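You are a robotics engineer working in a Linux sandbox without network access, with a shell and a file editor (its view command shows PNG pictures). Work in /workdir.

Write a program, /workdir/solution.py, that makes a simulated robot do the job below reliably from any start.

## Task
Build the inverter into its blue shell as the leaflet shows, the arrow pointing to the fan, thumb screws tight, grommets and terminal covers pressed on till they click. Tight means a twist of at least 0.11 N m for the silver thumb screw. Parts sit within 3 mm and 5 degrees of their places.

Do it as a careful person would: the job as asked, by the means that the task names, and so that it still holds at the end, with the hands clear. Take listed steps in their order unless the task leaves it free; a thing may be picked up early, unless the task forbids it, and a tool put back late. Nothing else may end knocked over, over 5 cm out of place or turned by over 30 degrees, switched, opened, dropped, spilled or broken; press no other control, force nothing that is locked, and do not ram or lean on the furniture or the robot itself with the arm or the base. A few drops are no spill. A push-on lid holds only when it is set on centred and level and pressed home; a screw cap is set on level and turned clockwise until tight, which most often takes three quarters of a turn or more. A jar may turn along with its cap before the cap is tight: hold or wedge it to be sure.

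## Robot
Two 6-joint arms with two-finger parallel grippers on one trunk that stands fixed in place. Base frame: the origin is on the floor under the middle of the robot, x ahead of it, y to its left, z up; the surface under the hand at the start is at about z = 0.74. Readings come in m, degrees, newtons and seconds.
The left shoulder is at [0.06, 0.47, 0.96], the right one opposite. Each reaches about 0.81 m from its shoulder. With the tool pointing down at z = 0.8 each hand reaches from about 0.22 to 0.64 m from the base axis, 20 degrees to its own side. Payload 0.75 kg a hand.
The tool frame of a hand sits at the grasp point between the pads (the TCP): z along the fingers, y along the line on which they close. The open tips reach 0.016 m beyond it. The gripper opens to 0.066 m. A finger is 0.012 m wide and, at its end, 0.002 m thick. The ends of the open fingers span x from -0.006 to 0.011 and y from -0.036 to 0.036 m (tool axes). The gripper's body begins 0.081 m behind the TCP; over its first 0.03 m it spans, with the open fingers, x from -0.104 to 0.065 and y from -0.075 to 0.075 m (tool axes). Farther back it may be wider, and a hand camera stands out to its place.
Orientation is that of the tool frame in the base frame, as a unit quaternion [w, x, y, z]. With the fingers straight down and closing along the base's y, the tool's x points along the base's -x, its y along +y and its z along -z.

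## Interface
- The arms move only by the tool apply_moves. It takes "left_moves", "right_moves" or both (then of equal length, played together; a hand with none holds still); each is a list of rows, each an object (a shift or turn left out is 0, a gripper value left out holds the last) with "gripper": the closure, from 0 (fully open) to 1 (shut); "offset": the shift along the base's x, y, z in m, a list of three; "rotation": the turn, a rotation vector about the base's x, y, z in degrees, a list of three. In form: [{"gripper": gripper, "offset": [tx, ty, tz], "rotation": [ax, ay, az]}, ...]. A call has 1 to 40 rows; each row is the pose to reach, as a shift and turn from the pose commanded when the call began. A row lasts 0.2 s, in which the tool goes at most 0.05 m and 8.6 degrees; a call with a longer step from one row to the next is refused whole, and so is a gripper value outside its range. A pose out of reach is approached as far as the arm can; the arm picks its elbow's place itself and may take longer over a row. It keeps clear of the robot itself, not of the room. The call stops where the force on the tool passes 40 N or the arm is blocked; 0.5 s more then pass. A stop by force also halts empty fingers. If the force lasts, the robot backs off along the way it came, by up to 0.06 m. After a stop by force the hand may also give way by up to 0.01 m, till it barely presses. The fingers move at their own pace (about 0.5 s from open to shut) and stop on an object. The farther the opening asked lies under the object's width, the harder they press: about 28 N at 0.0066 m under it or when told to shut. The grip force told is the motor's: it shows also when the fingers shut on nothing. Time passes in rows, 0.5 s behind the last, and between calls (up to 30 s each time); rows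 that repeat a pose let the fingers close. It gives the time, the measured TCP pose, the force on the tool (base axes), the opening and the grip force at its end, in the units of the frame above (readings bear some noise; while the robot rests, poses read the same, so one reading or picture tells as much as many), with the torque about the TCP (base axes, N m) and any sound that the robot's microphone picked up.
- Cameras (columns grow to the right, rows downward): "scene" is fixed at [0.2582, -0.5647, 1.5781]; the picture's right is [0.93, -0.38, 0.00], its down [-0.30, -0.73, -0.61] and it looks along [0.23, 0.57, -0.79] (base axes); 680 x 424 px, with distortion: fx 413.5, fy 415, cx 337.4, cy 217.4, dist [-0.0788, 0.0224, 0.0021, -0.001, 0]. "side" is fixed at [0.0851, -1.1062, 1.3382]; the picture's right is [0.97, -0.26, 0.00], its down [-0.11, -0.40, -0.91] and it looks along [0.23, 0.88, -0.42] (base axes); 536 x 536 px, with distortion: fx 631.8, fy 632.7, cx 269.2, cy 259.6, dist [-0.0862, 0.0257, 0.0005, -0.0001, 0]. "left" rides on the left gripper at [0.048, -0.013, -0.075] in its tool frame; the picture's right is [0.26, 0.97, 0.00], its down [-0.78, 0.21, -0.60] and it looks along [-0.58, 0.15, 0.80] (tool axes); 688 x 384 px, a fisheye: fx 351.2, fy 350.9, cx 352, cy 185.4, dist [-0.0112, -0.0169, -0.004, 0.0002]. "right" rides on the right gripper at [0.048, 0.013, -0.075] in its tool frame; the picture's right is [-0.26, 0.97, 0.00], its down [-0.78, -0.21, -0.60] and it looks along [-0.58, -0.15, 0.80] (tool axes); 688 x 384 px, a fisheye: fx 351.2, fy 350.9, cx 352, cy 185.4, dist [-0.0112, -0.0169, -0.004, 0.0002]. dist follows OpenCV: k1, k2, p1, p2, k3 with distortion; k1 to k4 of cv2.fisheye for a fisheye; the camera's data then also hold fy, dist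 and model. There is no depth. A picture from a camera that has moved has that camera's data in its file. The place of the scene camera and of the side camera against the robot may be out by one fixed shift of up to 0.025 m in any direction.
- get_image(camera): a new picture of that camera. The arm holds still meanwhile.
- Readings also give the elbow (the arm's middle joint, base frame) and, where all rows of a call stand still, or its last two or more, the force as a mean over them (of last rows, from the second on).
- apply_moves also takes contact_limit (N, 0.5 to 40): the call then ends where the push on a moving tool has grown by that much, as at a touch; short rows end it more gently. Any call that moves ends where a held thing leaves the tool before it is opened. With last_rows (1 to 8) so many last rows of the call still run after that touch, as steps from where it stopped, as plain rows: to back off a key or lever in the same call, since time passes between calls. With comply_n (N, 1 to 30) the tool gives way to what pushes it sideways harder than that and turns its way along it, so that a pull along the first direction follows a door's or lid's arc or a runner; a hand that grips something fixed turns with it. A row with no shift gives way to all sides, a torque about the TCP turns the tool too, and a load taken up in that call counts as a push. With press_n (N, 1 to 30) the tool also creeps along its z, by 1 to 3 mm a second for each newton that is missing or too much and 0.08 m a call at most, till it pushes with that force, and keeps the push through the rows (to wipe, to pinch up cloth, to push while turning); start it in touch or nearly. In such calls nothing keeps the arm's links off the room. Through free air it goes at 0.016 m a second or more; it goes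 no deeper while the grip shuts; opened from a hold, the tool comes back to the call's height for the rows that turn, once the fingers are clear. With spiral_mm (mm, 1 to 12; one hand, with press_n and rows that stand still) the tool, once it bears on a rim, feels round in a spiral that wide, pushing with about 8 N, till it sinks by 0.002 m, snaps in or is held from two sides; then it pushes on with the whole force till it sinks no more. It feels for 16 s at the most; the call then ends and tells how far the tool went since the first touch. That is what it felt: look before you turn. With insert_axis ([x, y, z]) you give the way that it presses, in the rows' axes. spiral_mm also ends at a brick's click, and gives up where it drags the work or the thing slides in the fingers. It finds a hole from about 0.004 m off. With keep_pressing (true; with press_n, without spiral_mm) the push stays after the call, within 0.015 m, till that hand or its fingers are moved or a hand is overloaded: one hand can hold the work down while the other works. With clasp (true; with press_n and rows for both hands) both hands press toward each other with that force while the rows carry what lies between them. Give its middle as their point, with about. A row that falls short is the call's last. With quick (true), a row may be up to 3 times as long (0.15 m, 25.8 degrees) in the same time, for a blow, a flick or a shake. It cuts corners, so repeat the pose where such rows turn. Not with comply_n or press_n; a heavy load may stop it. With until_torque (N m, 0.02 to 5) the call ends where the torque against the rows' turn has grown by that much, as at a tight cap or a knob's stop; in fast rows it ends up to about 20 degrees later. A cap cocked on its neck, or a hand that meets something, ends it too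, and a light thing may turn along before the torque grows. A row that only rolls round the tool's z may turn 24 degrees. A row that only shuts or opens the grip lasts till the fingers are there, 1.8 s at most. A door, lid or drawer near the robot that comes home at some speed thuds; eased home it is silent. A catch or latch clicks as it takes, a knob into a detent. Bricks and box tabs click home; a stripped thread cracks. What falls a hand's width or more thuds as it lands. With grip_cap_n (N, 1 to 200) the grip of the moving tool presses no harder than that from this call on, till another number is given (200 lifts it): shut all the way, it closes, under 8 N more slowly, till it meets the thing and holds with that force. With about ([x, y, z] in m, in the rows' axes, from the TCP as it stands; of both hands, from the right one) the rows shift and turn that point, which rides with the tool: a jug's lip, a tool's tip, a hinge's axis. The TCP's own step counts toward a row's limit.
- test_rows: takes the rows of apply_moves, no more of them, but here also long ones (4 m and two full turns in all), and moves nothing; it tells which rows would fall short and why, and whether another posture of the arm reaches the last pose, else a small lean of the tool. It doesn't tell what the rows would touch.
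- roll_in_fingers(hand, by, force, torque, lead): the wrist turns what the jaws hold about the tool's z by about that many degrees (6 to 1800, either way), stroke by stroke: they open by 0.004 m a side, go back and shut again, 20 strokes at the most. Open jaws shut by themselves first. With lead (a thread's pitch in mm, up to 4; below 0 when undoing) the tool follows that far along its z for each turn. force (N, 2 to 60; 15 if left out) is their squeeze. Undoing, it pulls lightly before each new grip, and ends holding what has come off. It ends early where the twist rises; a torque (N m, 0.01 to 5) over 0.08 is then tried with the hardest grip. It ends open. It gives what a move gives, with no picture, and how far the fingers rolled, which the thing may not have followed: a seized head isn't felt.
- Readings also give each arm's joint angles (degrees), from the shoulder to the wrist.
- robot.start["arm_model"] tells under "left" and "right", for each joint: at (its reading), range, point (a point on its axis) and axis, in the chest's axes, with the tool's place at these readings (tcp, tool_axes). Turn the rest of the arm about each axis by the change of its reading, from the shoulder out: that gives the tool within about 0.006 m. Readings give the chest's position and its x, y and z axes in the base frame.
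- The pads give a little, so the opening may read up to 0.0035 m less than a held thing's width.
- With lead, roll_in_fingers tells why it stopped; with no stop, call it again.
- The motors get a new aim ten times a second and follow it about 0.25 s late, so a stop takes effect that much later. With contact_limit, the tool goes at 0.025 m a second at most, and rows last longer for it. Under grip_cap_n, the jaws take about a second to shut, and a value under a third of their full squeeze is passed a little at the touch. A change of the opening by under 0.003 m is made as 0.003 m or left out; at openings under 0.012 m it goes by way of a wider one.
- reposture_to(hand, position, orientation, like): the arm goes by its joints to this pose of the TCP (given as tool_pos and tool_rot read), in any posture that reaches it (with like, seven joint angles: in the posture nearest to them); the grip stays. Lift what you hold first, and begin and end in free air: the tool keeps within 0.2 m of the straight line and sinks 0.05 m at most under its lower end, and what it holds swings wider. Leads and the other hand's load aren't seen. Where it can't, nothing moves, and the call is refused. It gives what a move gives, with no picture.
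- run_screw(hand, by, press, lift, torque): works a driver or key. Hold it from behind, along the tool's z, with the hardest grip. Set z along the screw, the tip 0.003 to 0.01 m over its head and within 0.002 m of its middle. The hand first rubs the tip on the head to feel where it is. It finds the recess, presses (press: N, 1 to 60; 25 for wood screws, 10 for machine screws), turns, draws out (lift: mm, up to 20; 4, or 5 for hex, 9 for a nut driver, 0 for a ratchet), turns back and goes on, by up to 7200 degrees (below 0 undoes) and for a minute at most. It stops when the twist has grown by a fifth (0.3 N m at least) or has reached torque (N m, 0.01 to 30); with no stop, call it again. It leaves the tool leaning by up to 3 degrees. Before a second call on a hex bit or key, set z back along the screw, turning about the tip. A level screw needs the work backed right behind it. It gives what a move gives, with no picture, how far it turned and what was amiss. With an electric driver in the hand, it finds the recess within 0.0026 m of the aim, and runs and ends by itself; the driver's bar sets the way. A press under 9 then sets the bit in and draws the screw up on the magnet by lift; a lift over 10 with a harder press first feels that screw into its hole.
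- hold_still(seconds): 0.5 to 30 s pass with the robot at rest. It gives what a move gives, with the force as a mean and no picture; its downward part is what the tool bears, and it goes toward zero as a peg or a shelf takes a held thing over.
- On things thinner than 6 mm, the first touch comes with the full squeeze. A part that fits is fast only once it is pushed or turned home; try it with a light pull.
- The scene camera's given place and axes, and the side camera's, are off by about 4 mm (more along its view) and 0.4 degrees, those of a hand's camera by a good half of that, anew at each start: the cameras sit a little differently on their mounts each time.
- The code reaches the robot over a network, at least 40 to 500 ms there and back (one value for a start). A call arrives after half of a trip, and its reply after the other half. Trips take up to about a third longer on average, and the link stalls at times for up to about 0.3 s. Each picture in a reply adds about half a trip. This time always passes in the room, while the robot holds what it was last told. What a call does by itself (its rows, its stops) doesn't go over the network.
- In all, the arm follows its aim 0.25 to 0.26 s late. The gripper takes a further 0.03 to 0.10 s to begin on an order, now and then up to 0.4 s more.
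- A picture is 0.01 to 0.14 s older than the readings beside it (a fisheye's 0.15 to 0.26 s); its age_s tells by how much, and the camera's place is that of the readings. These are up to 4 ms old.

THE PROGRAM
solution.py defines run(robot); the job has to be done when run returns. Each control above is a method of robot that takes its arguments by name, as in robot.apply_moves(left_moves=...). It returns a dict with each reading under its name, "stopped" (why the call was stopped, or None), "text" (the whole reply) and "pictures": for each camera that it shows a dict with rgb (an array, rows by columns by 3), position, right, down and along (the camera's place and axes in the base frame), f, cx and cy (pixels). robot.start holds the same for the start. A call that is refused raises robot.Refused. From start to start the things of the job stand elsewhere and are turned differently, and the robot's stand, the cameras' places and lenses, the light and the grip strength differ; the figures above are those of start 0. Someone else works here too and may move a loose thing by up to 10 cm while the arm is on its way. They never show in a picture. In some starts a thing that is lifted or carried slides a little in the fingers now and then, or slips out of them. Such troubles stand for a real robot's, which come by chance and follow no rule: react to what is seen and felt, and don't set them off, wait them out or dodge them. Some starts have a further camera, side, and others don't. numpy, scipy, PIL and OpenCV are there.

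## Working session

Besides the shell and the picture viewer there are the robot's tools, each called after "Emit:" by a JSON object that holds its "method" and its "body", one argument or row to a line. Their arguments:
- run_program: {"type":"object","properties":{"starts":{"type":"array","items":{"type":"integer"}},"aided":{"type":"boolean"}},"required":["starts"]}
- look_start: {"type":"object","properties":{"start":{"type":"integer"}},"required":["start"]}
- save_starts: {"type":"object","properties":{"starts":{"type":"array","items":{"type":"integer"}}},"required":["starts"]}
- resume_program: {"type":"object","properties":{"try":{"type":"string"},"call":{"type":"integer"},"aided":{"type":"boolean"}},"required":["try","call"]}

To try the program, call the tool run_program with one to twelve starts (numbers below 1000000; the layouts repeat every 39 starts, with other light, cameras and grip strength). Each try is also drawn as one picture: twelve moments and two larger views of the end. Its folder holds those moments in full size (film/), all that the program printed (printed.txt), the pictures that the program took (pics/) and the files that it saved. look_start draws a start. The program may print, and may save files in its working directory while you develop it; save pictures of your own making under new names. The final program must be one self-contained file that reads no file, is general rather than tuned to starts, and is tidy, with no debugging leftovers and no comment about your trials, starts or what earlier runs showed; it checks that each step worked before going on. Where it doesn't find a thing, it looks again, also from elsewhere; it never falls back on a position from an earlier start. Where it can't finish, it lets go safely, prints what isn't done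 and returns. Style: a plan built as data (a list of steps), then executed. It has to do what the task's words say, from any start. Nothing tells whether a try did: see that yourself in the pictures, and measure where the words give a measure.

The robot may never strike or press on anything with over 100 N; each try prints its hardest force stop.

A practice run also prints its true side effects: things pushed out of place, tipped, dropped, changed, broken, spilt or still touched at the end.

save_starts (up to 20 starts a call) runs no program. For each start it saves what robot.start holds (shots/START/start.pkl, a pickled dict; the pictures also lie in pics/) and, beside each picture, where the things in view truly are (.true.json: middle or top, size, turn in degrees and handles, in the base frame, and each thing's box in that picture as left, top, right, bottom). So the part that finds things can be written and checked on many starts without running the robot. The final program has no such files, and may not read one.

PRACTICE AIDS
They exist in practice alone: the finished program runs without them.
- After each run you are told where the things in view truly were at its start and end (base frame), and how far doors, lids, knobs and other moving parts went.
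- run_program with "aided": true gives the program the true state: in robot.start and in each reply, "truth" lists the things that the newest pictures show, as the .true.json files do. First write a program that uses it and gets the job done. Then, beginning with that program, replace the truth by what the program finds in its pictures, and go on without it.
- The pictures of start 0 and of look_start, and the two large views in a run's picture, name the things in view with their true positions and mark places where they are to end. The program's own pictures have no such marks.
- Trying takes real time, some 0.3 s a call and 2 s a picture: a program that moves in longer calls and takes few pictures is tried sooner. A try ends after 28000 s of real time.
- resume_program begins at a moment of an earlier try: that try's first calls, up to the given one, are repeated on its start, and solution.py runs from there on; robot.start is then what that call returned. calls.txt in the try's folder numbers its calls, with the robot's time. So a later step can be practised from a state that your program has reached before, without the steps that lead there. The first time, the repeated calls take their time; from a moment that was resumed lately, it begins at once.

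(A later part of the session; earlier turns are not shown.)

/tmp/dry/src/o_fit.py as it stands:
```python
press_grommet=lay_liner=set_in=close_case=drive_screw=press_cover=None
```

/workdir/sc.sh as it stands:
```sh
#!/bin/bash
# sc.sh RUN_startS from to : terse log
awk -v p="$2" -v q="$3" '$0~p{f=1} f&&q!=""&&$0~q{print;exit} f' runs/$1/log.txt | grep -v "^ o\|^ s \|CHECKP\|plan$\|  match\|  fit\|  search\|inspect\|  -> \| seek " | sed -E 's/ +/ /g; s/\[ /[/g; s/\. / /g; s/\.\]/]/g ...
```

```bash
cd /workdir && W=150 X='^X\|^ head\|^ wind' ./sc.sh 038_start2 'resumed' '' 150
```

```text
resumed /workdir/runs/035_start2/ck0445.pkl
STEP fan end 0
STEP outlet end 0
@0 take up[368 -336 761] y92 t0 right tilt 0
 shut 41.6 [-0.2 -0.6 0.2 -0.2 0 0.2] up[368 -336 761] y92 t0 true[367 -339 761] y-88 t0
 inhand 41.6 [0.4 0 -0.2 -0.3 -0.4 -0.1]
@859 bring up to seat [426.2 -42.9 770.4]
 entered 0.029 [-0.4 -0.5 25.4 -0.9 0.1 0 ] F [0.8 0.6 -3.7]
 sunk True [0 0.3 6.6 0 0 0.1] F [-6.9 -8.8 -3.6]
 entered 0 [-1.5 -0.4 0.6 -0.3 -0.2 0 ] F [7.8 8.3 -1.4]
 sunk True [-1.5 -0.3 0.6 -0.3 -0.2 0 ] F [7.8 8.3 -1.4]
 result up True [-2 -0.7 1.3 0.1 0.7 0.3] TO[2.2 0.4 0.6] y0 t0
 bore [-1.6 -0.2] expected [-1.8 0.2] a7 d140
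 bore [-1.8 -0.4] expected [-1.9 -0.6] a7 d142
@912 take up[425 -41 791] y-75 t0 right tilt 0
 shut 41.6 [-0.7 0.6 0.4 0.6 0.7 -0.2] up[425 -41 792] y-75 t0 true[426 -44 791] y105 t0
 bore [0 -0.4] expected [-0.2 0.4] a8 d145
 bore [-0.6 0.4] expected [0.1 0 ] a8 d139
STEP upper shell 948
@948 take scr3[309 -29 755] y-120 t1 left tilt 20
 shut 13.4 [-0.4 -0.5 0 -0.6 0 0.2] scr3[309 -29 755] y135 t1 true[310 -31 755] y-31 t0
 inhand 13.4 [0.2 -0.1 0.1 0 0.2 0 ]
@976 bring scr3 to seat [363.4 44.7 809.1]
 touch [-0.1 0.1 1 ] scr3[358 44 819] y180 t0 true[364 41 831] y13 t2
 bore [0.6 0.2] expected [0 0.6] a5 d128
 aim [0.6 -0.4] inhand [0 0 0.8 -0.2 0.2 0 ] scr3[364 56 825] y180 t0 true[365 54 824] y13 t2
 entered 0.0087 [-0.2 -0.9 6.5 -1.4 0.3 -1.1] F [-1 1.7 -0.4]
 sunk True [-1.2 -0.2 4.2 -0.1 0.3 -0.3] F [-1.6 2 -1.1]
 !! 1360.8 stopped in row 4 (left hand): the torque grew by the amount asked
 TROUBLE ('the left hand was stopped in row 4 (left hand): the torque grew by the amount asked',) @ play < experiment < secure
 !! 1372.0 stopped in row 6 (left hand): the torque grew by the amount asked
 TROUBLE ('the left hand was stopped in row 6 (left hand): the torque grew by the amount asked',) @ play < experiment < secure
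 !! 1383.8 stopped in row 8 (left hand): the torque grew by the amount asked
 TROUBLE ('the left hand was stopped in row 8 (left hand): the torque grew by the amount asked',) @ play < experiment < secure
 !! 1433.0 fingers rolled: 16.0 | strokes: 2 | stopped: the twist at the wrist rose to the torque asked for
 !! 1450.4 fingers rolled: 24.0 | strokes: 2 | stopped: the twist at the wrist rose to the torque asked for
 !! 1470.3 fingers rolled: 120.0 | strokes: 2
@1475 take scr1[609 -394 747] y0 t90 right tilt 45
 shut 13.3 [0.8 -0.8 -0.3 0.5 0.2 -0.2] scr1[611 -390 747] y-179 t90 true[608 -397 747] y179 t90
 inhand 13.3 [-0.2 0.1 0.6 0.2 -0.1 -0.1]
@1504 bring scr1 to seat [412.9 -147.6 808.8]
 touch [0.3 -0.7 1.9] scr1[409 -151 825] y-135 t1 true[409 -155 832] y149 t1
 bore [0 0.8] expected [0.6 0.2] a13 d128
 aim [-0.6 0.5] inhand [0 -0.6 2.2 -0.1 -0.1 0 ] scr1[419 -148 828] y-135 t1 true[417 -149 829] y149 t2
 entered 0.0087 [1 -0.7 6.6 0.5 -0.6 -1.8] F [-1.9 -1.2 -0.5]
 rub 1 from 7.4 [1.1 -1.4 3.9 0.2 -0.8 0.3] F [-4 -3.6 5.6]
 sunk True [1.1 -1.4 3.8 0.1 -0.8 0.3] F [-4 -3.6 5.6]
@1755 take scr0[280 148 747] y-133 t90 left tilt 90
 shut 13.5 [-0.2 -0.6 -0.4 -0.2 0.2 -0.2] scr0[280 148 747] y48 t90 true[281 147 747] y-41 t90
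 inhand 13.5 [0.4 -0.4 0.8 -0.1 -0.6 0.2]
@1774 bring scr0 to bench [610 405 747.4]
 entered 0.0 [1.4 1 -0.1 0.2 0.5 -0.7] F [0.8 0.4 -0.7]
 sunk True [1.4 1.1 -0.3 0.1 0.4 -0.7] F [0.8 0.4 -0.7]
 sought scr0[613 401 747] y-162 t90 true[615 395 747] y180 t90
@1795 take scr0[613 401 747] y-162 t90 left tilt 45
 shut 13.4 [0.4 0.5 -0.5 -0.8 -0.3 0.1] scr0[613 400 747] y5 t90 true[615 395 747] y180 t90
 inhand 13.4 [-0.1 -0.1 -0.4 -0.3 0 0 ]
@1816 bring scr0 to seat [431.5 62.6 809.5]
 touch [0 -0.1 0.3] scr0[432 54 821] y-62 t1 true[431 60 827] y-167 t2
 bore [0.2 -0.2] expected [0.5 0 ] a12 d126
 aim [-0.3 -0.2] inhand [0 -0.1 -0.4 -0.4 0 0 ] scr0[437 66 823] y-63 t1 true[438 63 823] y-167 t1
 entered 0.0087 [-0.5 -0.2 4.3 0.3 0.4 0.6] F [2.1 -8.3 2 ]
 sunk True [-0.5 -0.2 4.2 0.3 0.4 0.6] F [2.1 -8.3 2 ]
 !! 2031.6 stopped in row 7 (left hand): the held thing left the tool
 TROUBLE ('the left hand was stopped in row 7 (left hand): the held thing left the tool',) @ play < wind < tighten < secure
 !! 2050.5 stopped in row 11 (left hand): the held thing left the tool
 TROUBLE ('the left hand was stopped in row 11 (left hand): the held thing left the tool',) @ play < wind < tighten < secure
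@2105 take scr2[384 110 747] y86 t90 left tilt -125
 shut 13.5 [0 0.2 0.3 -0.1 0.1 -0.6] scr2[384 110 747] y86 t90 true[386 107 747] y177 t90
 inhand 13.5 [0.2 -1.3 2 0.5 0.4 0 ]
@2130 bring scr2 to bench [365 125 747.4]
 entered 0.0 [-0.5 -0.1 -0.6 0.2 0 0.3] F [3.3 -1.2 0.6]
 sunk True [-0.4 -0.2 -0.6 0.2 -0.1 0.2] F [3.3 -1.2 0.6]
 sought scr2[371 132 747] y-58 t90 true[372 129 747] y121 t90
@2157 take scr2[371 132 747] y-58 t90 right tilt 55
 shut 13.3 [-1 1 -0.5 0.1 0 0 ] scr2[371 132 747] y122 t90 true[372 129 747] y121 t90
 inhand 13.3 [-0.1 -0.3 0.8 0.2 -0.1 0 ]
@2183 bring scr2 to seat [479.8 -129.4 808.9]
 touch [0.1 -0.5 0.8] scr2[485 -128 819] y26 t0 true[480 -135 832] y-50 t1
 bore [-0.4 -0.2] expected [-0.4 -0.4] a23 d125
 aim [0 0.2] inhand [0 -0.4 1.3 -0.1 0 0 ] scr2[481 -125 825] y26 t0 true[481 -129 825] y-50 t0
 entered 0.0087 [-0.6 -0.2 6.7 -0.5 -0.4 -0.2] F [-2.8 -2.4 -0.1]
 sunk True [0.2 -0.1 4.1 -0.4 0 -0.4] F [1.3 0.4 -0.8]
 !! 2434.4 stopped in row 5 (right hand): the held thing left the tool
 TROUBLE ('the right hand was stopped in row 5 (right hand): the held thing left the tool',) @ play < wind < tighten < secure
 !! 2456.3 stopped in row 8 (right hand): the held thing left the tool
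 TROUBLE ('the right hand was stopped in row 8 (right hand): the held thing left the tool',) @ play < wind < tighten < secure
 !! 2478.4 stopped in row 4 (right hand): the held thing left the tool
 TROUBLE ('the right hand was stopped in row 4 (right hand): the held thing left the tool',) @ play < wind < tighten < secure
 !! 2499.3 stopped in row 3 (right hand): the held thing left the tool
 TROUBLE ('the right hand was stopped in row 3 (right hand): the held thing left the tool',) @ play < wind < tighten < secure
STEP thumb screw 2645
@2645 take red[542 -358 749] y0 t0 right tilt -45
 shut 17.9 [-0.4 0.8 1.3 -0.2 -0.2 0.2] red[544 -356 749] y-165 t0 true[704 -251 749] y-102 t0
 inhand 17.9 [0 0.2 -0.4 0.2 0 0 ]
@2664 bring red to seat [512.3 -152.2 785.7]
@2671 take low[441 -39 777] y109 t0 left tilt -22
 shut 41.6 [1.2 0.2 0.4 -0.1 -0.4 0 ] low[442 -39 777] y109 t0 true[443 -42 769] y109 t0
 entered 0.017 [0.6 0.7 15 -0.5 0.4 0.4] F [-3.2 -0.7 -1.3]
 rub 2 from 15.2 [0.3 0.9 8.3 0 0.6 0.6] F [-0.7 -0.3 -3.7]
 sunk True [0.2 1 8.3 -0.1 0.6 0.6] F [-0.7 -0.3 -3.7]
 !! 2730.6 heard: snap
 press 25 5/11:0.4 18/18:-2.0 9/10:-1.9 -0/9:-1.7 True
 result red True [0.1 0.2 -0.4 0.5 0 0 ] TO[-151.7 -151.6 -35.5] y-31 t0
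STEP red cover 2745
@2745 take blk[704 -247 749] y0 t0 right tilt -45
 shut 18.2 [-0.4 0.7 0.8 -0.1 -0.2 0.3] blk[704 -247 749] y135 t0 true[704 -251 749] y-102 t0
 inhand 18.1 [0 -0.6 -1.1 0.8 0 0 ]
@2767 bring blk to seat [460.9 -170.3 785.7]
@2773 take low[442 -38 777] y109 t0 left tilt -22
 shut 41.6 [0.6 -0.1 0.9 -0.3 -0.1 -0.1] low[443 -38 777] y109 t0 true[443 -42 769] y109 t0
 entered 0.017 [1.1 1.4 14.5 -0.6 1.3 -0.5] F [-5.7 -1.9 -0.6]
 sunk True [1 1.4 14.4 -0.6 1.3 -0.6] F [-5.7 -1.9 -0.6]
 !! 2806.0 heard: snap
 press 25 0/7:0.9 19/19:-0.6 25/25:-1.6 12/14:-1.5 1/2:-1.3 True
 result blk True [0.2 0.1 -0.5 0 0.1 0 ] TO[1.2 -1.5 1.6] y-2 t88
STEP black cover 2820
FINAL up TO[0 0 0.6] y0 t0
FINAL fan TO[0.5 -1.1 1.1] y0 t88
FINAL out TO[0.4 1.5 0.1] y0 t88
FINAL red TO[1.2 52.7 1.6] y-2 t88
FINAL blk TO[1.2 -1.5 1.6] y-2 t88
FINAL scr0 TO[0.8 1.4 1.6] y-35 t0
FINAL scr1 TO[-0.5 -0.4 1.6] y-45 t0
FINAL scr2 TO[0.1 -0.7 1.6] y-1 t0
FINAL scr3 TO[-0.1 0.7 1.6] y6 t0
@2829 end rss 251
```

```bash
cd /workdir && grep "^X\|^   !!.*roll" runs/038_start2/log.txt | cut -c1-200; grep " wind\|take scr" runs/038_start2/log.txt | awk '/take/{printf "\n"; next}{printf "%s:%s,%s ",$2,$3,$4}'
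```

```text
X took aim-q -0.03 q -139.6 M 0.05 Fz 0.0 gap 13.3 grip 32.6 z803 y-51.0 t0
X 20 aim-q 0.79 q -120.4 M 0.12 Fz 1.5 gap 13.5 grip 32.9 z803 y-52.0 t0
X 40 aim-q 0.68 q -100.3 M 0.18 Fz 1.2 gap 13.3 grip 32.7 z803 y-53.0 t0
X 60 aim-q 0.69 q -80.3 M 0.09 Fz 0.2 gap 13.4 grip 32.7 z803 y-54.0 t0
X 80 aim-q 0.81 q -60.5 M 0.16 Fz -0.3 gap 13.5 grip 33.0 z803 y-54.0 t0
X 100 aim-q 0.84 q -40.5 M 0.15 Fz 0.8 gap 13.3 grip 33.1 z803 y-55.0 t0
X 120 aim-q 0.98 q -20.6 M 0.12 Fz 1.0 gap 13.3 grip 33.1 z803 y-56.0 t0
X 140 aim-q 1.26 q -0.9 M 0.18 Fz 0.3 gap 13.5 grip 33.0 z803 y-57.0 t0
X 160 aim-q 0.70 q 19.6 M 0.15 Fz 1.1 gap 13.3 grip 32.4 z803 y-57.0 t0
X took aim-q -0.07 q -49.7 M -0.04 Fz 0.0 gap 13.4 grip 32.7 z803 y-57.0 t0
X fine 0.4 aim-q 0.35 q -49.7 M -0.02 Fz 0.1 gap 13.4 grip 33.6
X fine 0.8 aim-q 0.74 q -49.7 M 0.09 Fz -0.4 gap 13.4 grip 33.0
X fine 1.2 aim-q 0.57 q -49.2 M 0.08 Fz -0.7 gap 13.3 grip 32.7
X fine 1.6 aim-q 0.49 q -48.7 M 0.09 Fz -0.1 gap 13.3 grip 32.7
X fine 2.0 aim-q 0.66 q -48.4 M 0.07 Fz -0.4 gap 13.3 grip 32.6
X fine 2.4 aim-q 0.49 q -47.9 M 0.10 Fz -0.2 gap 13.3 grip 33.1
X fine 2.8 aim-q 0.85 q -47.8 M 0.08 Fz -0.1 gap 13.3 grip 33.1
X fine 3.2 aim-q 0.72 q -47.3 M 0.05 Fz -0.7 gap 13.3 grip 33.4
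X fine 3.6 aim-q 0.60 q -46.8 M 0.11 Fz 0.0 gap 13.4 grip 32.9
X fine 4.0 aim-q 0.96 q -46.7 M 0.11 Fz 0.5 gap 13.4 grip 33.2
X fine 4.4 aim-q 0.36 q -45.7 M 0.04 Fz 0.5 gap 13.4 grip 33.4
X fine 4.8 aim-q 0.83 q -45.8 M 0.04 Fz 0.3 gap 13.4 grip 32.8
X z803 y-57.0 t0
X until 0.08 aim-q -0.05 q -45.4 M -0.07 Fz -0.8 gap 13.4 grip 33.1 z803 y-57.0 t0
X until 0.12 aim-q -0.05 q -40.5 M -0.10 Fz 0.3 gap 13.3 grip 33.4 z803 y-58.0 t0
X until 0.16 aim-q -0.05 q -36.5 M 0.00 Fz -0.1 gap 13.4 grip 32.5 z803 y-60.0 t0
X until 0.22 aim-q 0.58 q -10.6 M 0.07 Fz 2.0 gap 13.4 grip 32.8 z803 y-63.0 t0
X until 0.3 aim-q 0.63 q -9.9 M 0.12 Fz -0.2 gap 13.4 grip 33.1 z803 y-67.0 t0
   !! 1433.0 fingers rolled: 16.0 | strokes: 2 | stopped: the twist at the wrist rose to the torque asked for
X roll 0.12 aim-q -0.05 q -27.5 M -0.05 Fz -0.2 gap 22.4 grip 0.0 z803 y-68.0 t0
   !! 1450.4 fingers rolled: 24.0 | strokes: 2 | stopped: the twist at the wrist rose to the torque asked for
X roll 0.2 aim-q -0.05 q -18.8 M -0.04 Fz 0.1 gap 22.5 grip 0.2 z803 y-68.0 t0
   !! 1470.3 fingers rolled: 120.0 | strokes: 2
X roll 0.35 aim-q -0.05 q 70.1 M 0.00 Fz -1.1 gap 22.4 grip 0.1 z803 y-71.0 t0

279:0.050,0.070 280:0.050,-0.050 280:0.030,0.060 280:0.010,0.070 280:0.000,0.070 280:0.040,0.030 280:0.090,0.000 280:0.080,0.110 279:0.150,0.070 100:0.140,0.110 100:0.090,0.150 100:0.120,0.110 100:0.120,0.080 100:0.100,0.100 280:0.020,0.190 100:0.140,0.120 
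280:0.050,0.030 280:0.050,0.030 280:0.010,0.000 280:0.060,0.070 280:0.060,-0.020 280:0.010,0.000 281:0.090,-0.020 280:0.070,0.100 280:0.140,0.140 100:0.090,0.140 

280:0.020,0.020 280:0.030,0.000 280:0.040,0.070 280:0.050,0.040 280:0.020,0.040 280:0.030,0.030 280:0.010,0.050 280:0.000,0.040 ('the:left,hand ('the:left,hand 278:0.150,0.170 101:0.200,0.070 

280:0.010,0.040 280:0.020,-0.020 280:0.010,0.040 280:0.030,0.040 280:0.010,0.000 280:0.060,0.020 280:0.050,0.050 280:-0.010,0.150 100:0.100,0.120 100:0.090,0.130 ('the:right,hand ('the:right,hand ('the:right,hand ('the:right,hand 101:0.070,0.070 281:0.090,0.160 100:0.110,0.150 100:0.120,0.090 100:0.080,0.220 100:0.120,0.160 
```

```bash
cd /workdir && sed -n 1,38p src/e_parts.py; grep -n -B6 -A6 "left the tool$" runs/038_start2/log.txt | grep -v TROUBLE | cut -c1-150 | sed -n 1,60p; ls runs/038_start2 | grep -v "^o[0-9]\|^ck"
```

```text
# ---------------------------------------------------------------- the hand (tool frame, mm)

FINGER_TRAVEL = 66.0


def finger(side, gap, drawn=True):
    corners = [(9, 0, 16), (-0.9, 0, 16), (9, 1.8, 16), (-0.9, 1.8, 16),
               (20, 4.9, -40), (-19.7, 4.9, -40), (21.6, 21, -40), (-5, 21, -40)]
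    return Solid([(x, side * (gap / 2 + y), z) for x, y, z in corners], "black", crease=179, drawn=drawn)


def knuckle(side, gap):
    y = side * (gap / 2 + np.array([6.0, 25.0]))
    root = [(x, side * (gap / 2 + b), z) for x, b, z in
            [(20, 4.9, -38), (-19.5, 4.7, -38), (21.6, 20.6, -38), (-5, 21, -38),
             (23, 6, -55), (-26, 6, -55), (23, 27, -55), (-8, 27, -55),
             (24, 7, -81), (-26, 8, -81), (24, 33, -81), (-8, 33, -81)]]
    return [Solid(root, "black", drawn=False),
            lathe((23, 0, -54), [(y[0], 8.5), (y[1], 9.8)], "black", axis=1, sides=12, drawn=False)]


@cache
def fingers(gap):
    """The two fingers at an opening in mm."""
    return Shape([finger(1, gap), finger(-1, gap)] + knuckle(1, gap) + knuckle(-1, gap), 1.0)


HAND_BODY = Shape([box((-35, 35), (-80, 80), (-115, -76), "black"), box((25, 70), (-30, 30), (-105, -65), "black"),
                   box((-110, -30), (-30, 30), (-145, -88), "black"), box((-48, 48), (-45, 45), (-245, -115), "black")], 5.0)
DECK = Shape([box((-100, 189), (-700, 700), (768, 830), "black")]
             + [lathe((60, y, 0), [(830, 110), (905, 110), (1000, 70)], "black", sides=8) for y in (470, -470)], 10.0)


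# ---------------------------------------------------------------- the parts (own frames, mm)

CORNERS = list(itertools.product((1, -1), repeat=2))
calls.txt
film
film.png
log.txt
nudges.txt
pics
printed.txt
solution.py
steers.txt
```

```bash
cd /workdir && mkdir -p old/src_ctx11 && cp src/*.py old/src_ctx11/ && wc -l src/*.py && cat src/o_fit.py
```

```text
   125 src/a_geom.py
   127 src/b_model.py
   124 src/c_view.py
   141 src/d_fit.py
   261 src/e_parts.py
    58 src/f_arm.py
   167 src/g_world.py
   258 src/h_arm.py
   189 src/i_cell.py
   142 src/j_find.py
   119 src/k_survey.py
   177 src/l_ways.py
   179 src/m_stance.py
   341 src/n_skill.py
   269 src/o_fit.py
    55 src/p_plan.py
    70 src/q_run.py
  2802 total


# ---------------------------------------------------------------- building parts in

LINER_LEAN = shift(y=-0.034) @ turn(X, 6) @ shift(y=0.034)  # leaves room for a finger between the liner and the wall
GRIP_PUSH, POKE_PUSH = 25, 60  # N, as asked for; a part slips in the fingers beyond the first
LID_HOLE = Face(2.6, 0, hole=True)
HEAD = shift(z=0.01) @ turn(X, 180)
STROKE, LAST_STROKE = 280, 100  # degrees
TIGHT = 0.115  # N m
PITCH = 0.5 * MM


def set_in(berth):
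    berth.insert()
    berth.let_go()


def check_fit(berth):
    """A part that does not sit right counts as loose again."""
    berth.confirm()
    if not berth.home:
        berth.thing.seat = None
        raise Trouble("the %s does not sit right" % berth.thing.name)


def lay_liner(berth):
    berth.lean = LINER_LEAN
    berth.approach()
    berth.enter(berth.entry.heights[0])
    berth.arm.glide(berth.goal(0), pace=0.003, free=False)
    berth.rub(1, 2)
    berth.let_go(5)


def check_liner(berth):
    berth.cell.look_at(berth.thing.middle, 0.2, berth.thing)
    berth.confirm()
    berth.thing.watched = False


def lid_offsets(cell):
    """How far the upper shell's holes lie off their posts at two opposite corners, in the case's axes."""
    case, offsets = cell.one(LOWER), []
    for a in (1, -1):
        for b in (a, -a, a):
            post = shift(a * 0.101, b * 0.0375, 0.0609)
            with suppress(Blind):
                view = cell.look_at((case.pose @ post)[:3, 3], 0.14, cell.one(UPPER))
                fit = fit_shape(view, LID_HOLE, case.pose @ post, doubt([2, 2, 0.01], 0.01), (10, 6, 4, 2, 2))
                if fit.cover > 0.7:
                    offsets.append(-find_bore(view, fit.T, (case.pose @ post)[:3, 3]))
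                    break
        else:
            raise Trouble("the upper shell's holes are not to be seen")
    return np.array(offsets)


def true_lid(berth):
    """Shift the upper shell until its holes are over the posts. From here on, both shells are measured as one."""
    cell, lid, case = berth.cell, berth.thing, berth.cell.one(LOWER)
    check_fit(berth)
    for allowed in (0.7, 0.8, 1.0, 1.2, 1.6):
        offsets = lid_offsets(cell)
        off = np.r_[offsets.mean(axis=0), 0, 0, (offsets[0] - offsets[1])[1] / 0.202]
        lid.put(case, untwist(off) @ berth.place, doubt([0.3, 0.3, 0.2], [0.3, 0.1, 0.15]))
        if np.linalg.norm(offsets, axis=1).max() < allowed * MM:
            break
        arm, grasp = berth.arm, berth.leg.grasp
        close_in(cell, berth.leg._replace(pick=lid.pose))
        try:
            lid.T = untwist(off) @ berth.place
            arm.settle(case.pose @ shift(z=0.001) @ berth.place, grasped(berth.leg), (0.3, 0.3, 1.0, 1.5, 0.4, 0.2), tries=12)
            arm.relax()
        finally:
            arm.grip(grasp.opening)
            arm.draw_back(0.035)
            lid.put(case, berth.place, lid.play())
    else:
        lid.seat = None
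        raise Trouble("the upper shell's holes are off the posts")
    lid.put(case, lid.T, doubt(0, 0))
    case.shape = joined([case, lid])
    for thing in cell.riders(cell.one(BOARD)) + [lid]:
        thing.watched = False


# ---- push fits

@contextmanager
def steadied(berth, T, gap):
    """Have the other hand hold the case by its fins if a push from the tool pose T would slide it. Yields how to brace it."""
    cell, helper, case = berth.cell, berth.arm.partner, berth.cell.one(LOWER)
    if berth.axis[2] > 0.9:
        yield lambda force: None
        return
    scenery = cell.scenery() + [(shape, T) for shape, _ in hand(gap)]
    costs = reach_costs(cell, FIN_GRASPS, case.pose)[cell.arms.index(helper)] + [crowding(g, case.pose, scenery) for g in FIN_GRASPS]
    if np.isinf(costs.min()):
        raise Trouble("the %s hand cannot hold the case" % helper.side)
    grasp = FIN_GRASPS[costs.argmin()]
    close_in(cell, Leg(case, helper, grasp, case.pose, None, None))
    try:
        hold = helper.lead(helper.q, 0)
        yield lambda force: helper.play([hold + helper.yielding(0.8 * force * berth.axis - min(force, 10) * Z, PINCH)] * 2)
    finally:
        helper.relax()
        helper.grip(grasp.opening)
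        helper.draw_back(0.04)


def press(berth, home, point, most, brace, highest=np.inf):
    """Push a point of the tool towards where it is in the pose `home`, harder and harder, until the part clicks.

    Tells whether it got below the height `highest`; if a light push does not do that, no harder one is tried.
    """
    arm, axis = berth.arm, berth.axis

    def height():
        return axis @ (apply(arm.tool.pose, point) - apply(home, point))

    def push(force, rows):
        aim = arm.lead(arm.reach(pose(height() * axis) @ home), 0) + arm.yielding(-force * axis, point)
        arm.play(aim + arm.tremor(pose(point), 0.5 * MM, rows))

    arm.clicked = arm.partner.clicked = False
    with suppress(Stopped):
        for force in (8, *range(15, most + 1, 5)):
            brace(force)
            push(force, 4)
            entered = height() < highest
            if arm.clicked or arm.partner.clicked or (force > 8 and not entered) or norm(arm.force) > 35:
                break
        for share in (0.5, 0):
            push(share * force, 0)
            brace(share * force)
    berth.clicked = arm.clicked or arm.partner.clicked
    return berth.clicked or height() < highest


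def push_on(berth):
    """Line a part up, and push it on as far as the grip can."""
    mouth = berth.entry.heights[0]
    berth.approach()
    with steadied(berth, berth.goal(0), berth.opening) as brace:
        for _ in range(2):
            berth.work_in(mouth - 0.0034)
            if press(berth, berth.goal(0), berth.lead[:3, 3], GRIP_PUSH, brace, mouth - MM):
                berth.release()
                break
            berth.back_out()
        else:
            raise Trouble("the %s does not go in" % berth.thing.name)
    berth.arm.draw_back(0.035)


def poke(berth):
    """Press on a part's end with the shut fingertips."""
    cell, thing = berth.cell, berth.thing
    places, ways = thing.kind.alike(berth.place), thing.kind.pokes
    costs = reach_costs(cell, ways, berth.host.pose @ places)
    costs[:, 1 - cell.arms.index(berth.arm)] += 1 if berth.axis[2] > 0.9 else np.inf
    for k, side, way in np.argwhere(costs < costs.min() + 3):
        costs[k, side, way] += crowding(ways[way], berth.host.pose @ places[k], cell.scenery([thing]), 0.02 * berth.axis)
    k, side, way = np.unravel_index(costs.argmin(), costs.shape)
    arm, home = cell.arms[side], places[k] @ ways[way].T
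    spot = inv(ways[way].T) @ shift(z=thing.kind.shape.high[2])

    def goal(short):
        return pose((berth.off[2] + short) * berth.axis) @ berth.host.pose @ home

    berth.arm, arm.busy = arm, True
    cell.travel(arm, goal(0.012) @ shift(z=-0.02), 0)
    with steadied(berth, goal(0), 0) as brace:
        sight(cell, arm, thing)
        arm.glide(goal(0.006), pace=0.012)
        cell.observe(arm, thing)
        arm.settle(goal(0) @ spot, spot, (1, 1, 1.2, 3, 3, 9), SHORT, tries=5)
        arm.advance(spot, SHORT + MM)
        press(berth, berth.host.pose @ home, spot[:3, 3], POKE_PUSH, brace)
        arm.glide(pose(0.015 * berth.axis) @ arm.tool.pose, pace=0.006, free=False)
    thing.loosen(doubt([0, 0, 4], 0))
    arm.unload()
    arm.draw_back(0.03)
    arm.grip(30)


def press_home(berth):
    """A part is home once it has clicked, or if the hardest push has left it in its place."""
    if not berth.clicked:
        poke(berth)
    if berth.clicked:
        berth.thing.put(berth.host, berth.place, doubt(0.3, [1, 1, 0]))
    berth.confirm()
    if not (berth.clicked or berth.home):
        raise Trouble("the %s has not clicked" % berth.thing.name)


# ---- screws

def wind(arm, angle, press):
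    """Turn what the fingers hold clockwise, pressing down. Returns the twists that are felt on the way."""
    start, twists = arm.lead(arm.q, 0) + arm.yielding(-press * Z, PINCH), []
    arm.play([start])
    for turned in (angle / 2, angle):
        arm.play([start + arm.clockwise * turned] * 5)
        twists.append(arm.moment[2])
    return twists


def take_head(berth, angle):
    """Wind the open hand back for a stroke, centre it on the screw and shut it. Returns how far it may turn."""
    arm = berth.arm
    arm.play([np.r_[arm.aim[:5], -arm.chain.sense * angle / 2]] * 2)
    berth.cell.observe(arm)
    arm.settle(twirl(berth, arm.tool.pose) @ HEAD, HEAD, (0.5, 0.5, 0.6, 1.2, 1.2, 10), tries=6)
    arm.grip(0)
    if not holds(arm, TWIRL):
        raise Trouble("the fingers did not shut on the thumb screw")
    return angle / 2 - arm.chain.sense * arm.q[5]


def twirl(berth, like):
    """The tool's pose on the head of a screw in its post, turned about the vertical like another pose."""
    return pose(berth.thing.pose[:3, 3]) @ turn(Z, heading(like[:3, 0])) @ TWIRL.T


def stand_screw(berth):
    """Put a screw into its post, down to the thread."""
    berth.approach()
    berth.touch_down()
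    berth.work_in(0.004)
    berth.let_go()


def tighten(berth):
    """Turn a screw, stroke by stroke, until it has stood a firm twist for a whole stroke and more."""
    cell, screw, twists = berth.cell, berth.thing, [0] * 4
    poses = spins(pose(screw.pose[:3, 3]), 6)
    costs = reach_costs(cell, [TWIRL], poses)[..., 0]
    k, side = np.unravel_index(costs.argmin(), costs.shape)
    arm = berth.arm = cell.arms[side]

    def tight():
        return sorted(twists[-4:])[1] > TIGHT

    over = arm.reach(poses[k] @ TWIRL.T @ shift(z=-0.035))
    cell.travel(arm, arm.pose_at(np.r_[over[:5], -arm.chain.sense * STROKE / 2]), TWIRL.opening)
    for short in (0.014, 0.002):
        view = cell.observe(arm, screw)
        if screw not in view.fits and berth.find_hole(view) is not None:
            screw.lose()
            raise Trouble("the thumb screw is not in its hole")
        arm.glide(twirl(berth, arm.tool.pose) @ shift(z=-short), pace=0.006)
    try:
        for _ in range(20):
            angle = take_head(berth, STROKE if max(twists[-2:]) < TIGHT else LAST_STROKE)
            with suppress(Stopped):
                twists += wind(arm, angle, 2)
            arm.relax()
            arm.grip(TWIRL.opening)
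            if tight():
                return
            screw.T = screw.T @ shift(z=-np.clip(berth.off[2], 0, PITCH * angle / 360))
            screw.loosen(doubt([0.25, 0.25, 0.15], 0))
    finally:
        arm.grip(TWIRL.opening)
        arm.draw_back(0.035)
    raise Trouble("the thumb screw does not get tight")
```

```bash
cd /workdir && cat src/p_plan.py src/q_run.py
```

```text
# ---------------------------------------------------------------- the job

@dataclass(eq=False)
class Step:
    """Fill each of the `seats` (poses in the lower shell's frame) with a part of a kind.

    `put` gets the held part into its seat; `secure` makes it fast and checks it.
    `host` is the part that it fits to; `slants` limits the grasp's tilt; `steadied` asks for the other hand on the case;
    `finish` is a grasp that has to be within reach in the seat afterwards.
    """
    text: str
    kind: Kind
    seats: list
    entry: Entry
    put: callable
    secure: callable
    host: Kind = LOWER
    slants: tuple = (-90, 90)
    steadied: bool = False
    finish: Grasp = None

    @cached_property
    def fitting(self):
        """For each seat: the part's poses in it and the grasps that have room there, with the cost of their crowding."""
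        ways = {id(seat): [(at, k, crowding(grasp, roomy(self.kind, at), built_before(self.kind), self.kind.rise * at[:3, 2]))
                           for at in self.kind.alike(seat)[:self.kind.sides:1 + self.kind.small] for k, grasp in enumerate(self.kind.grasps)
                           if self.slants[0] <= slant(grasp) <= self.slants[1] and (at @ grasp.T)[2, 2] < -0.35] for seat in self.seats}
        return {key: [way for way in found if np.isfinite(way[2])] for key, found in ways.items()}


BOARD_SEAT = shift(z=0.0068)
FAN_SEAT, OUTLET_SEAT = shift(-0.1124, 0, 0.003) @ turn(Z, -90), shift(0.1124, 0, 0.003) @ turn(Z, 90)
END_ENTRY = Entry((0.0266,), 0.04, np.eye(4), (0.35, 0.7, 1.2, 1.5, 0.6, 0.8))
COVER_ENTRY = Entry((0.017,), 0.025, shift(z=-0.0095), (0.4, 0.4, 1.2, 1.5, 1.5, 9))
PLAN = [
    Step("press the grommets into the flanges", GROMMET, [shift(a * 0.07, b * 0.061, 0.0128) for a, b in CORNERS],
         Entry((0.0084,), 0.03, shift(z=-0.0127), (0.5, 0.5, 1.2, 2, 2, 9)), push_on, press_home, slants=(-30, 30)),
    Step("lay the liner in the lower shell", LINER, [shift(z=0.003)],
         Entry((0.008,), 0.06, np.eye(4), (0.6, 0.8, 1.2, 1.5, 1, 0.8)), lay_liner, check_liner),
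    Step("set the circuit board on the liner", BOARD, [BOARD_SEAT],
         Entry((0.023, 0.003), 0.045, np.eye(4), (0.5, 0.7, 1.2, 1, 0.6, 0.5)), set_in, check_fit),
    Step("lay the thermal pad on the heat sink", PAD, [BOARD_SEAT @ shift(-0.022, 0.0298, 0.049)],
         Entry((0.0,), 0.03, np.eye(4), (0.7, 0.6, 1.2, 2, 1.5, 1.2)), set_in, check_fit, host=BOARD),
    Step("slide the fan end in at the arrow's head", FAN, [FAN_SEAT], END_ENTRY, set_in, check_fit),
    Step("slide the outlet end in", OUTLET, [OUTLET_SEAT], END_ENTRY, set_in, check_fit),
    Step("put the upper shell on", UPPER, [UPPER_SEAT],
         Entry((0.029, 0), 0.03, np.eye(4), (0.45, 0.35, 1.2, 1, 0.5, 0.25)), set_in, true_lid),
    Step("screw the thumb screws tight", SCREW, [UPPER_SEAT @ shift(a * 0.101, b * 0.0375, 0.0385) for a, b in CORNERS],
         screw_entry(9.9, 2.6, 8.7), stand_screw, tighten, slants=(0, 55), finish=TWIRL),
] + [
    Step("press the %s on" % kind.name, kind, [FAN_SEAT @ shift(x, -0.0185, 0.042) @ turn(X, 90)], COVER_ENTRY, push_on, press_home,
         host=FAN, steadied=True) for kind, x in ((RED_COVER, 0.0271), (BLACK_COVER, -0.0271))
]


def put_back(cell, arm):
    """Put the part that a hand holds back where it was taken from."""
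    leg = arm.leg
    if leg.thing.rest:
        site = Site(leg.pick, 0, cell.bench, Entry((0.013,), 0.025, np.eye(4), (0.6, 0.6, 1.2, 1.5, 1.5, 1.5)), leg.thing.rest)
        leg = leg._replace(site=site, place=leg.pick)
    berth = Berth(cell, leg)
    with suppress(Trouble):
        berth.insert()
    if arm.load:
        berth.let_go()
        berth.confirm()


def clear_away(cell):
    """Get both hands empty and out of the way, as far as that can be done."""
    for arm in cell.arms:
        with suppress(Trouble, cell.robot.Refused):
            if arm.load:
                put_back(cell, arm)
        with suppress(Trouble, cell.robot.Refused):
            arm.busy = arm.load is not None
            cell.park(arm)


def carry_out(cell, stances, steps):
    """Do the first of the steps. After a trouble the hands are cleared and the rest of the step is planned anew."""
    step, case, berth, troubles = steps[0], cell.one(LOWER), None, 0
    while berth or free_seats(cell, step):
        try:
            if troubles and not case.lost:
                cell.look_at(case.middle, 0.25)
            for thing in cell.things:
                if thing.lost and thing.kind not in (RACK, STAND) and not seek(cell, thing) and thing.kind in (step.kind, LOWER, STRIP):
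                    raise Trouble("the %s is nowhere to be seen" % thing.name)
            if berth is None or berth.thing.seat is None:
                stand_case(cell, stances, steps)
                berth = Berth(cell, fetch(cell, step))
                step.put(berth)
            step.secure(berth)
            berth = None
        except (Trouble, cell.robot.Refused) as trouble:
            troubles += 1
            if troubles > 5 + len(step.seats):
                raise
            print("Trying again to %s: %s." % (step.text, trouble))
            if cell.attempt:
                cell.attempt[0].spoilt.append(cell.attempt[1])
            clear_away(cell)
            cell.attempt = None
    for arm in cell.arms:
        arm.spoilt.clear()


def run(robot):
    cell, steps = Cell(robot), list(PLAN)
    try:
        calibrate(cell)
        survey(cell)
        stances = Stances(cell)
        while steps:
            carry_out(cell, stances, steps)
            print("Done:", steps.pop(0).text)
    except (Trouble, robot.Refused) as trouble:
        print("Giving up: %s." % trouble)
    clear_away(cell)
    for step in steps:
        print("Not done:", step.text)
```

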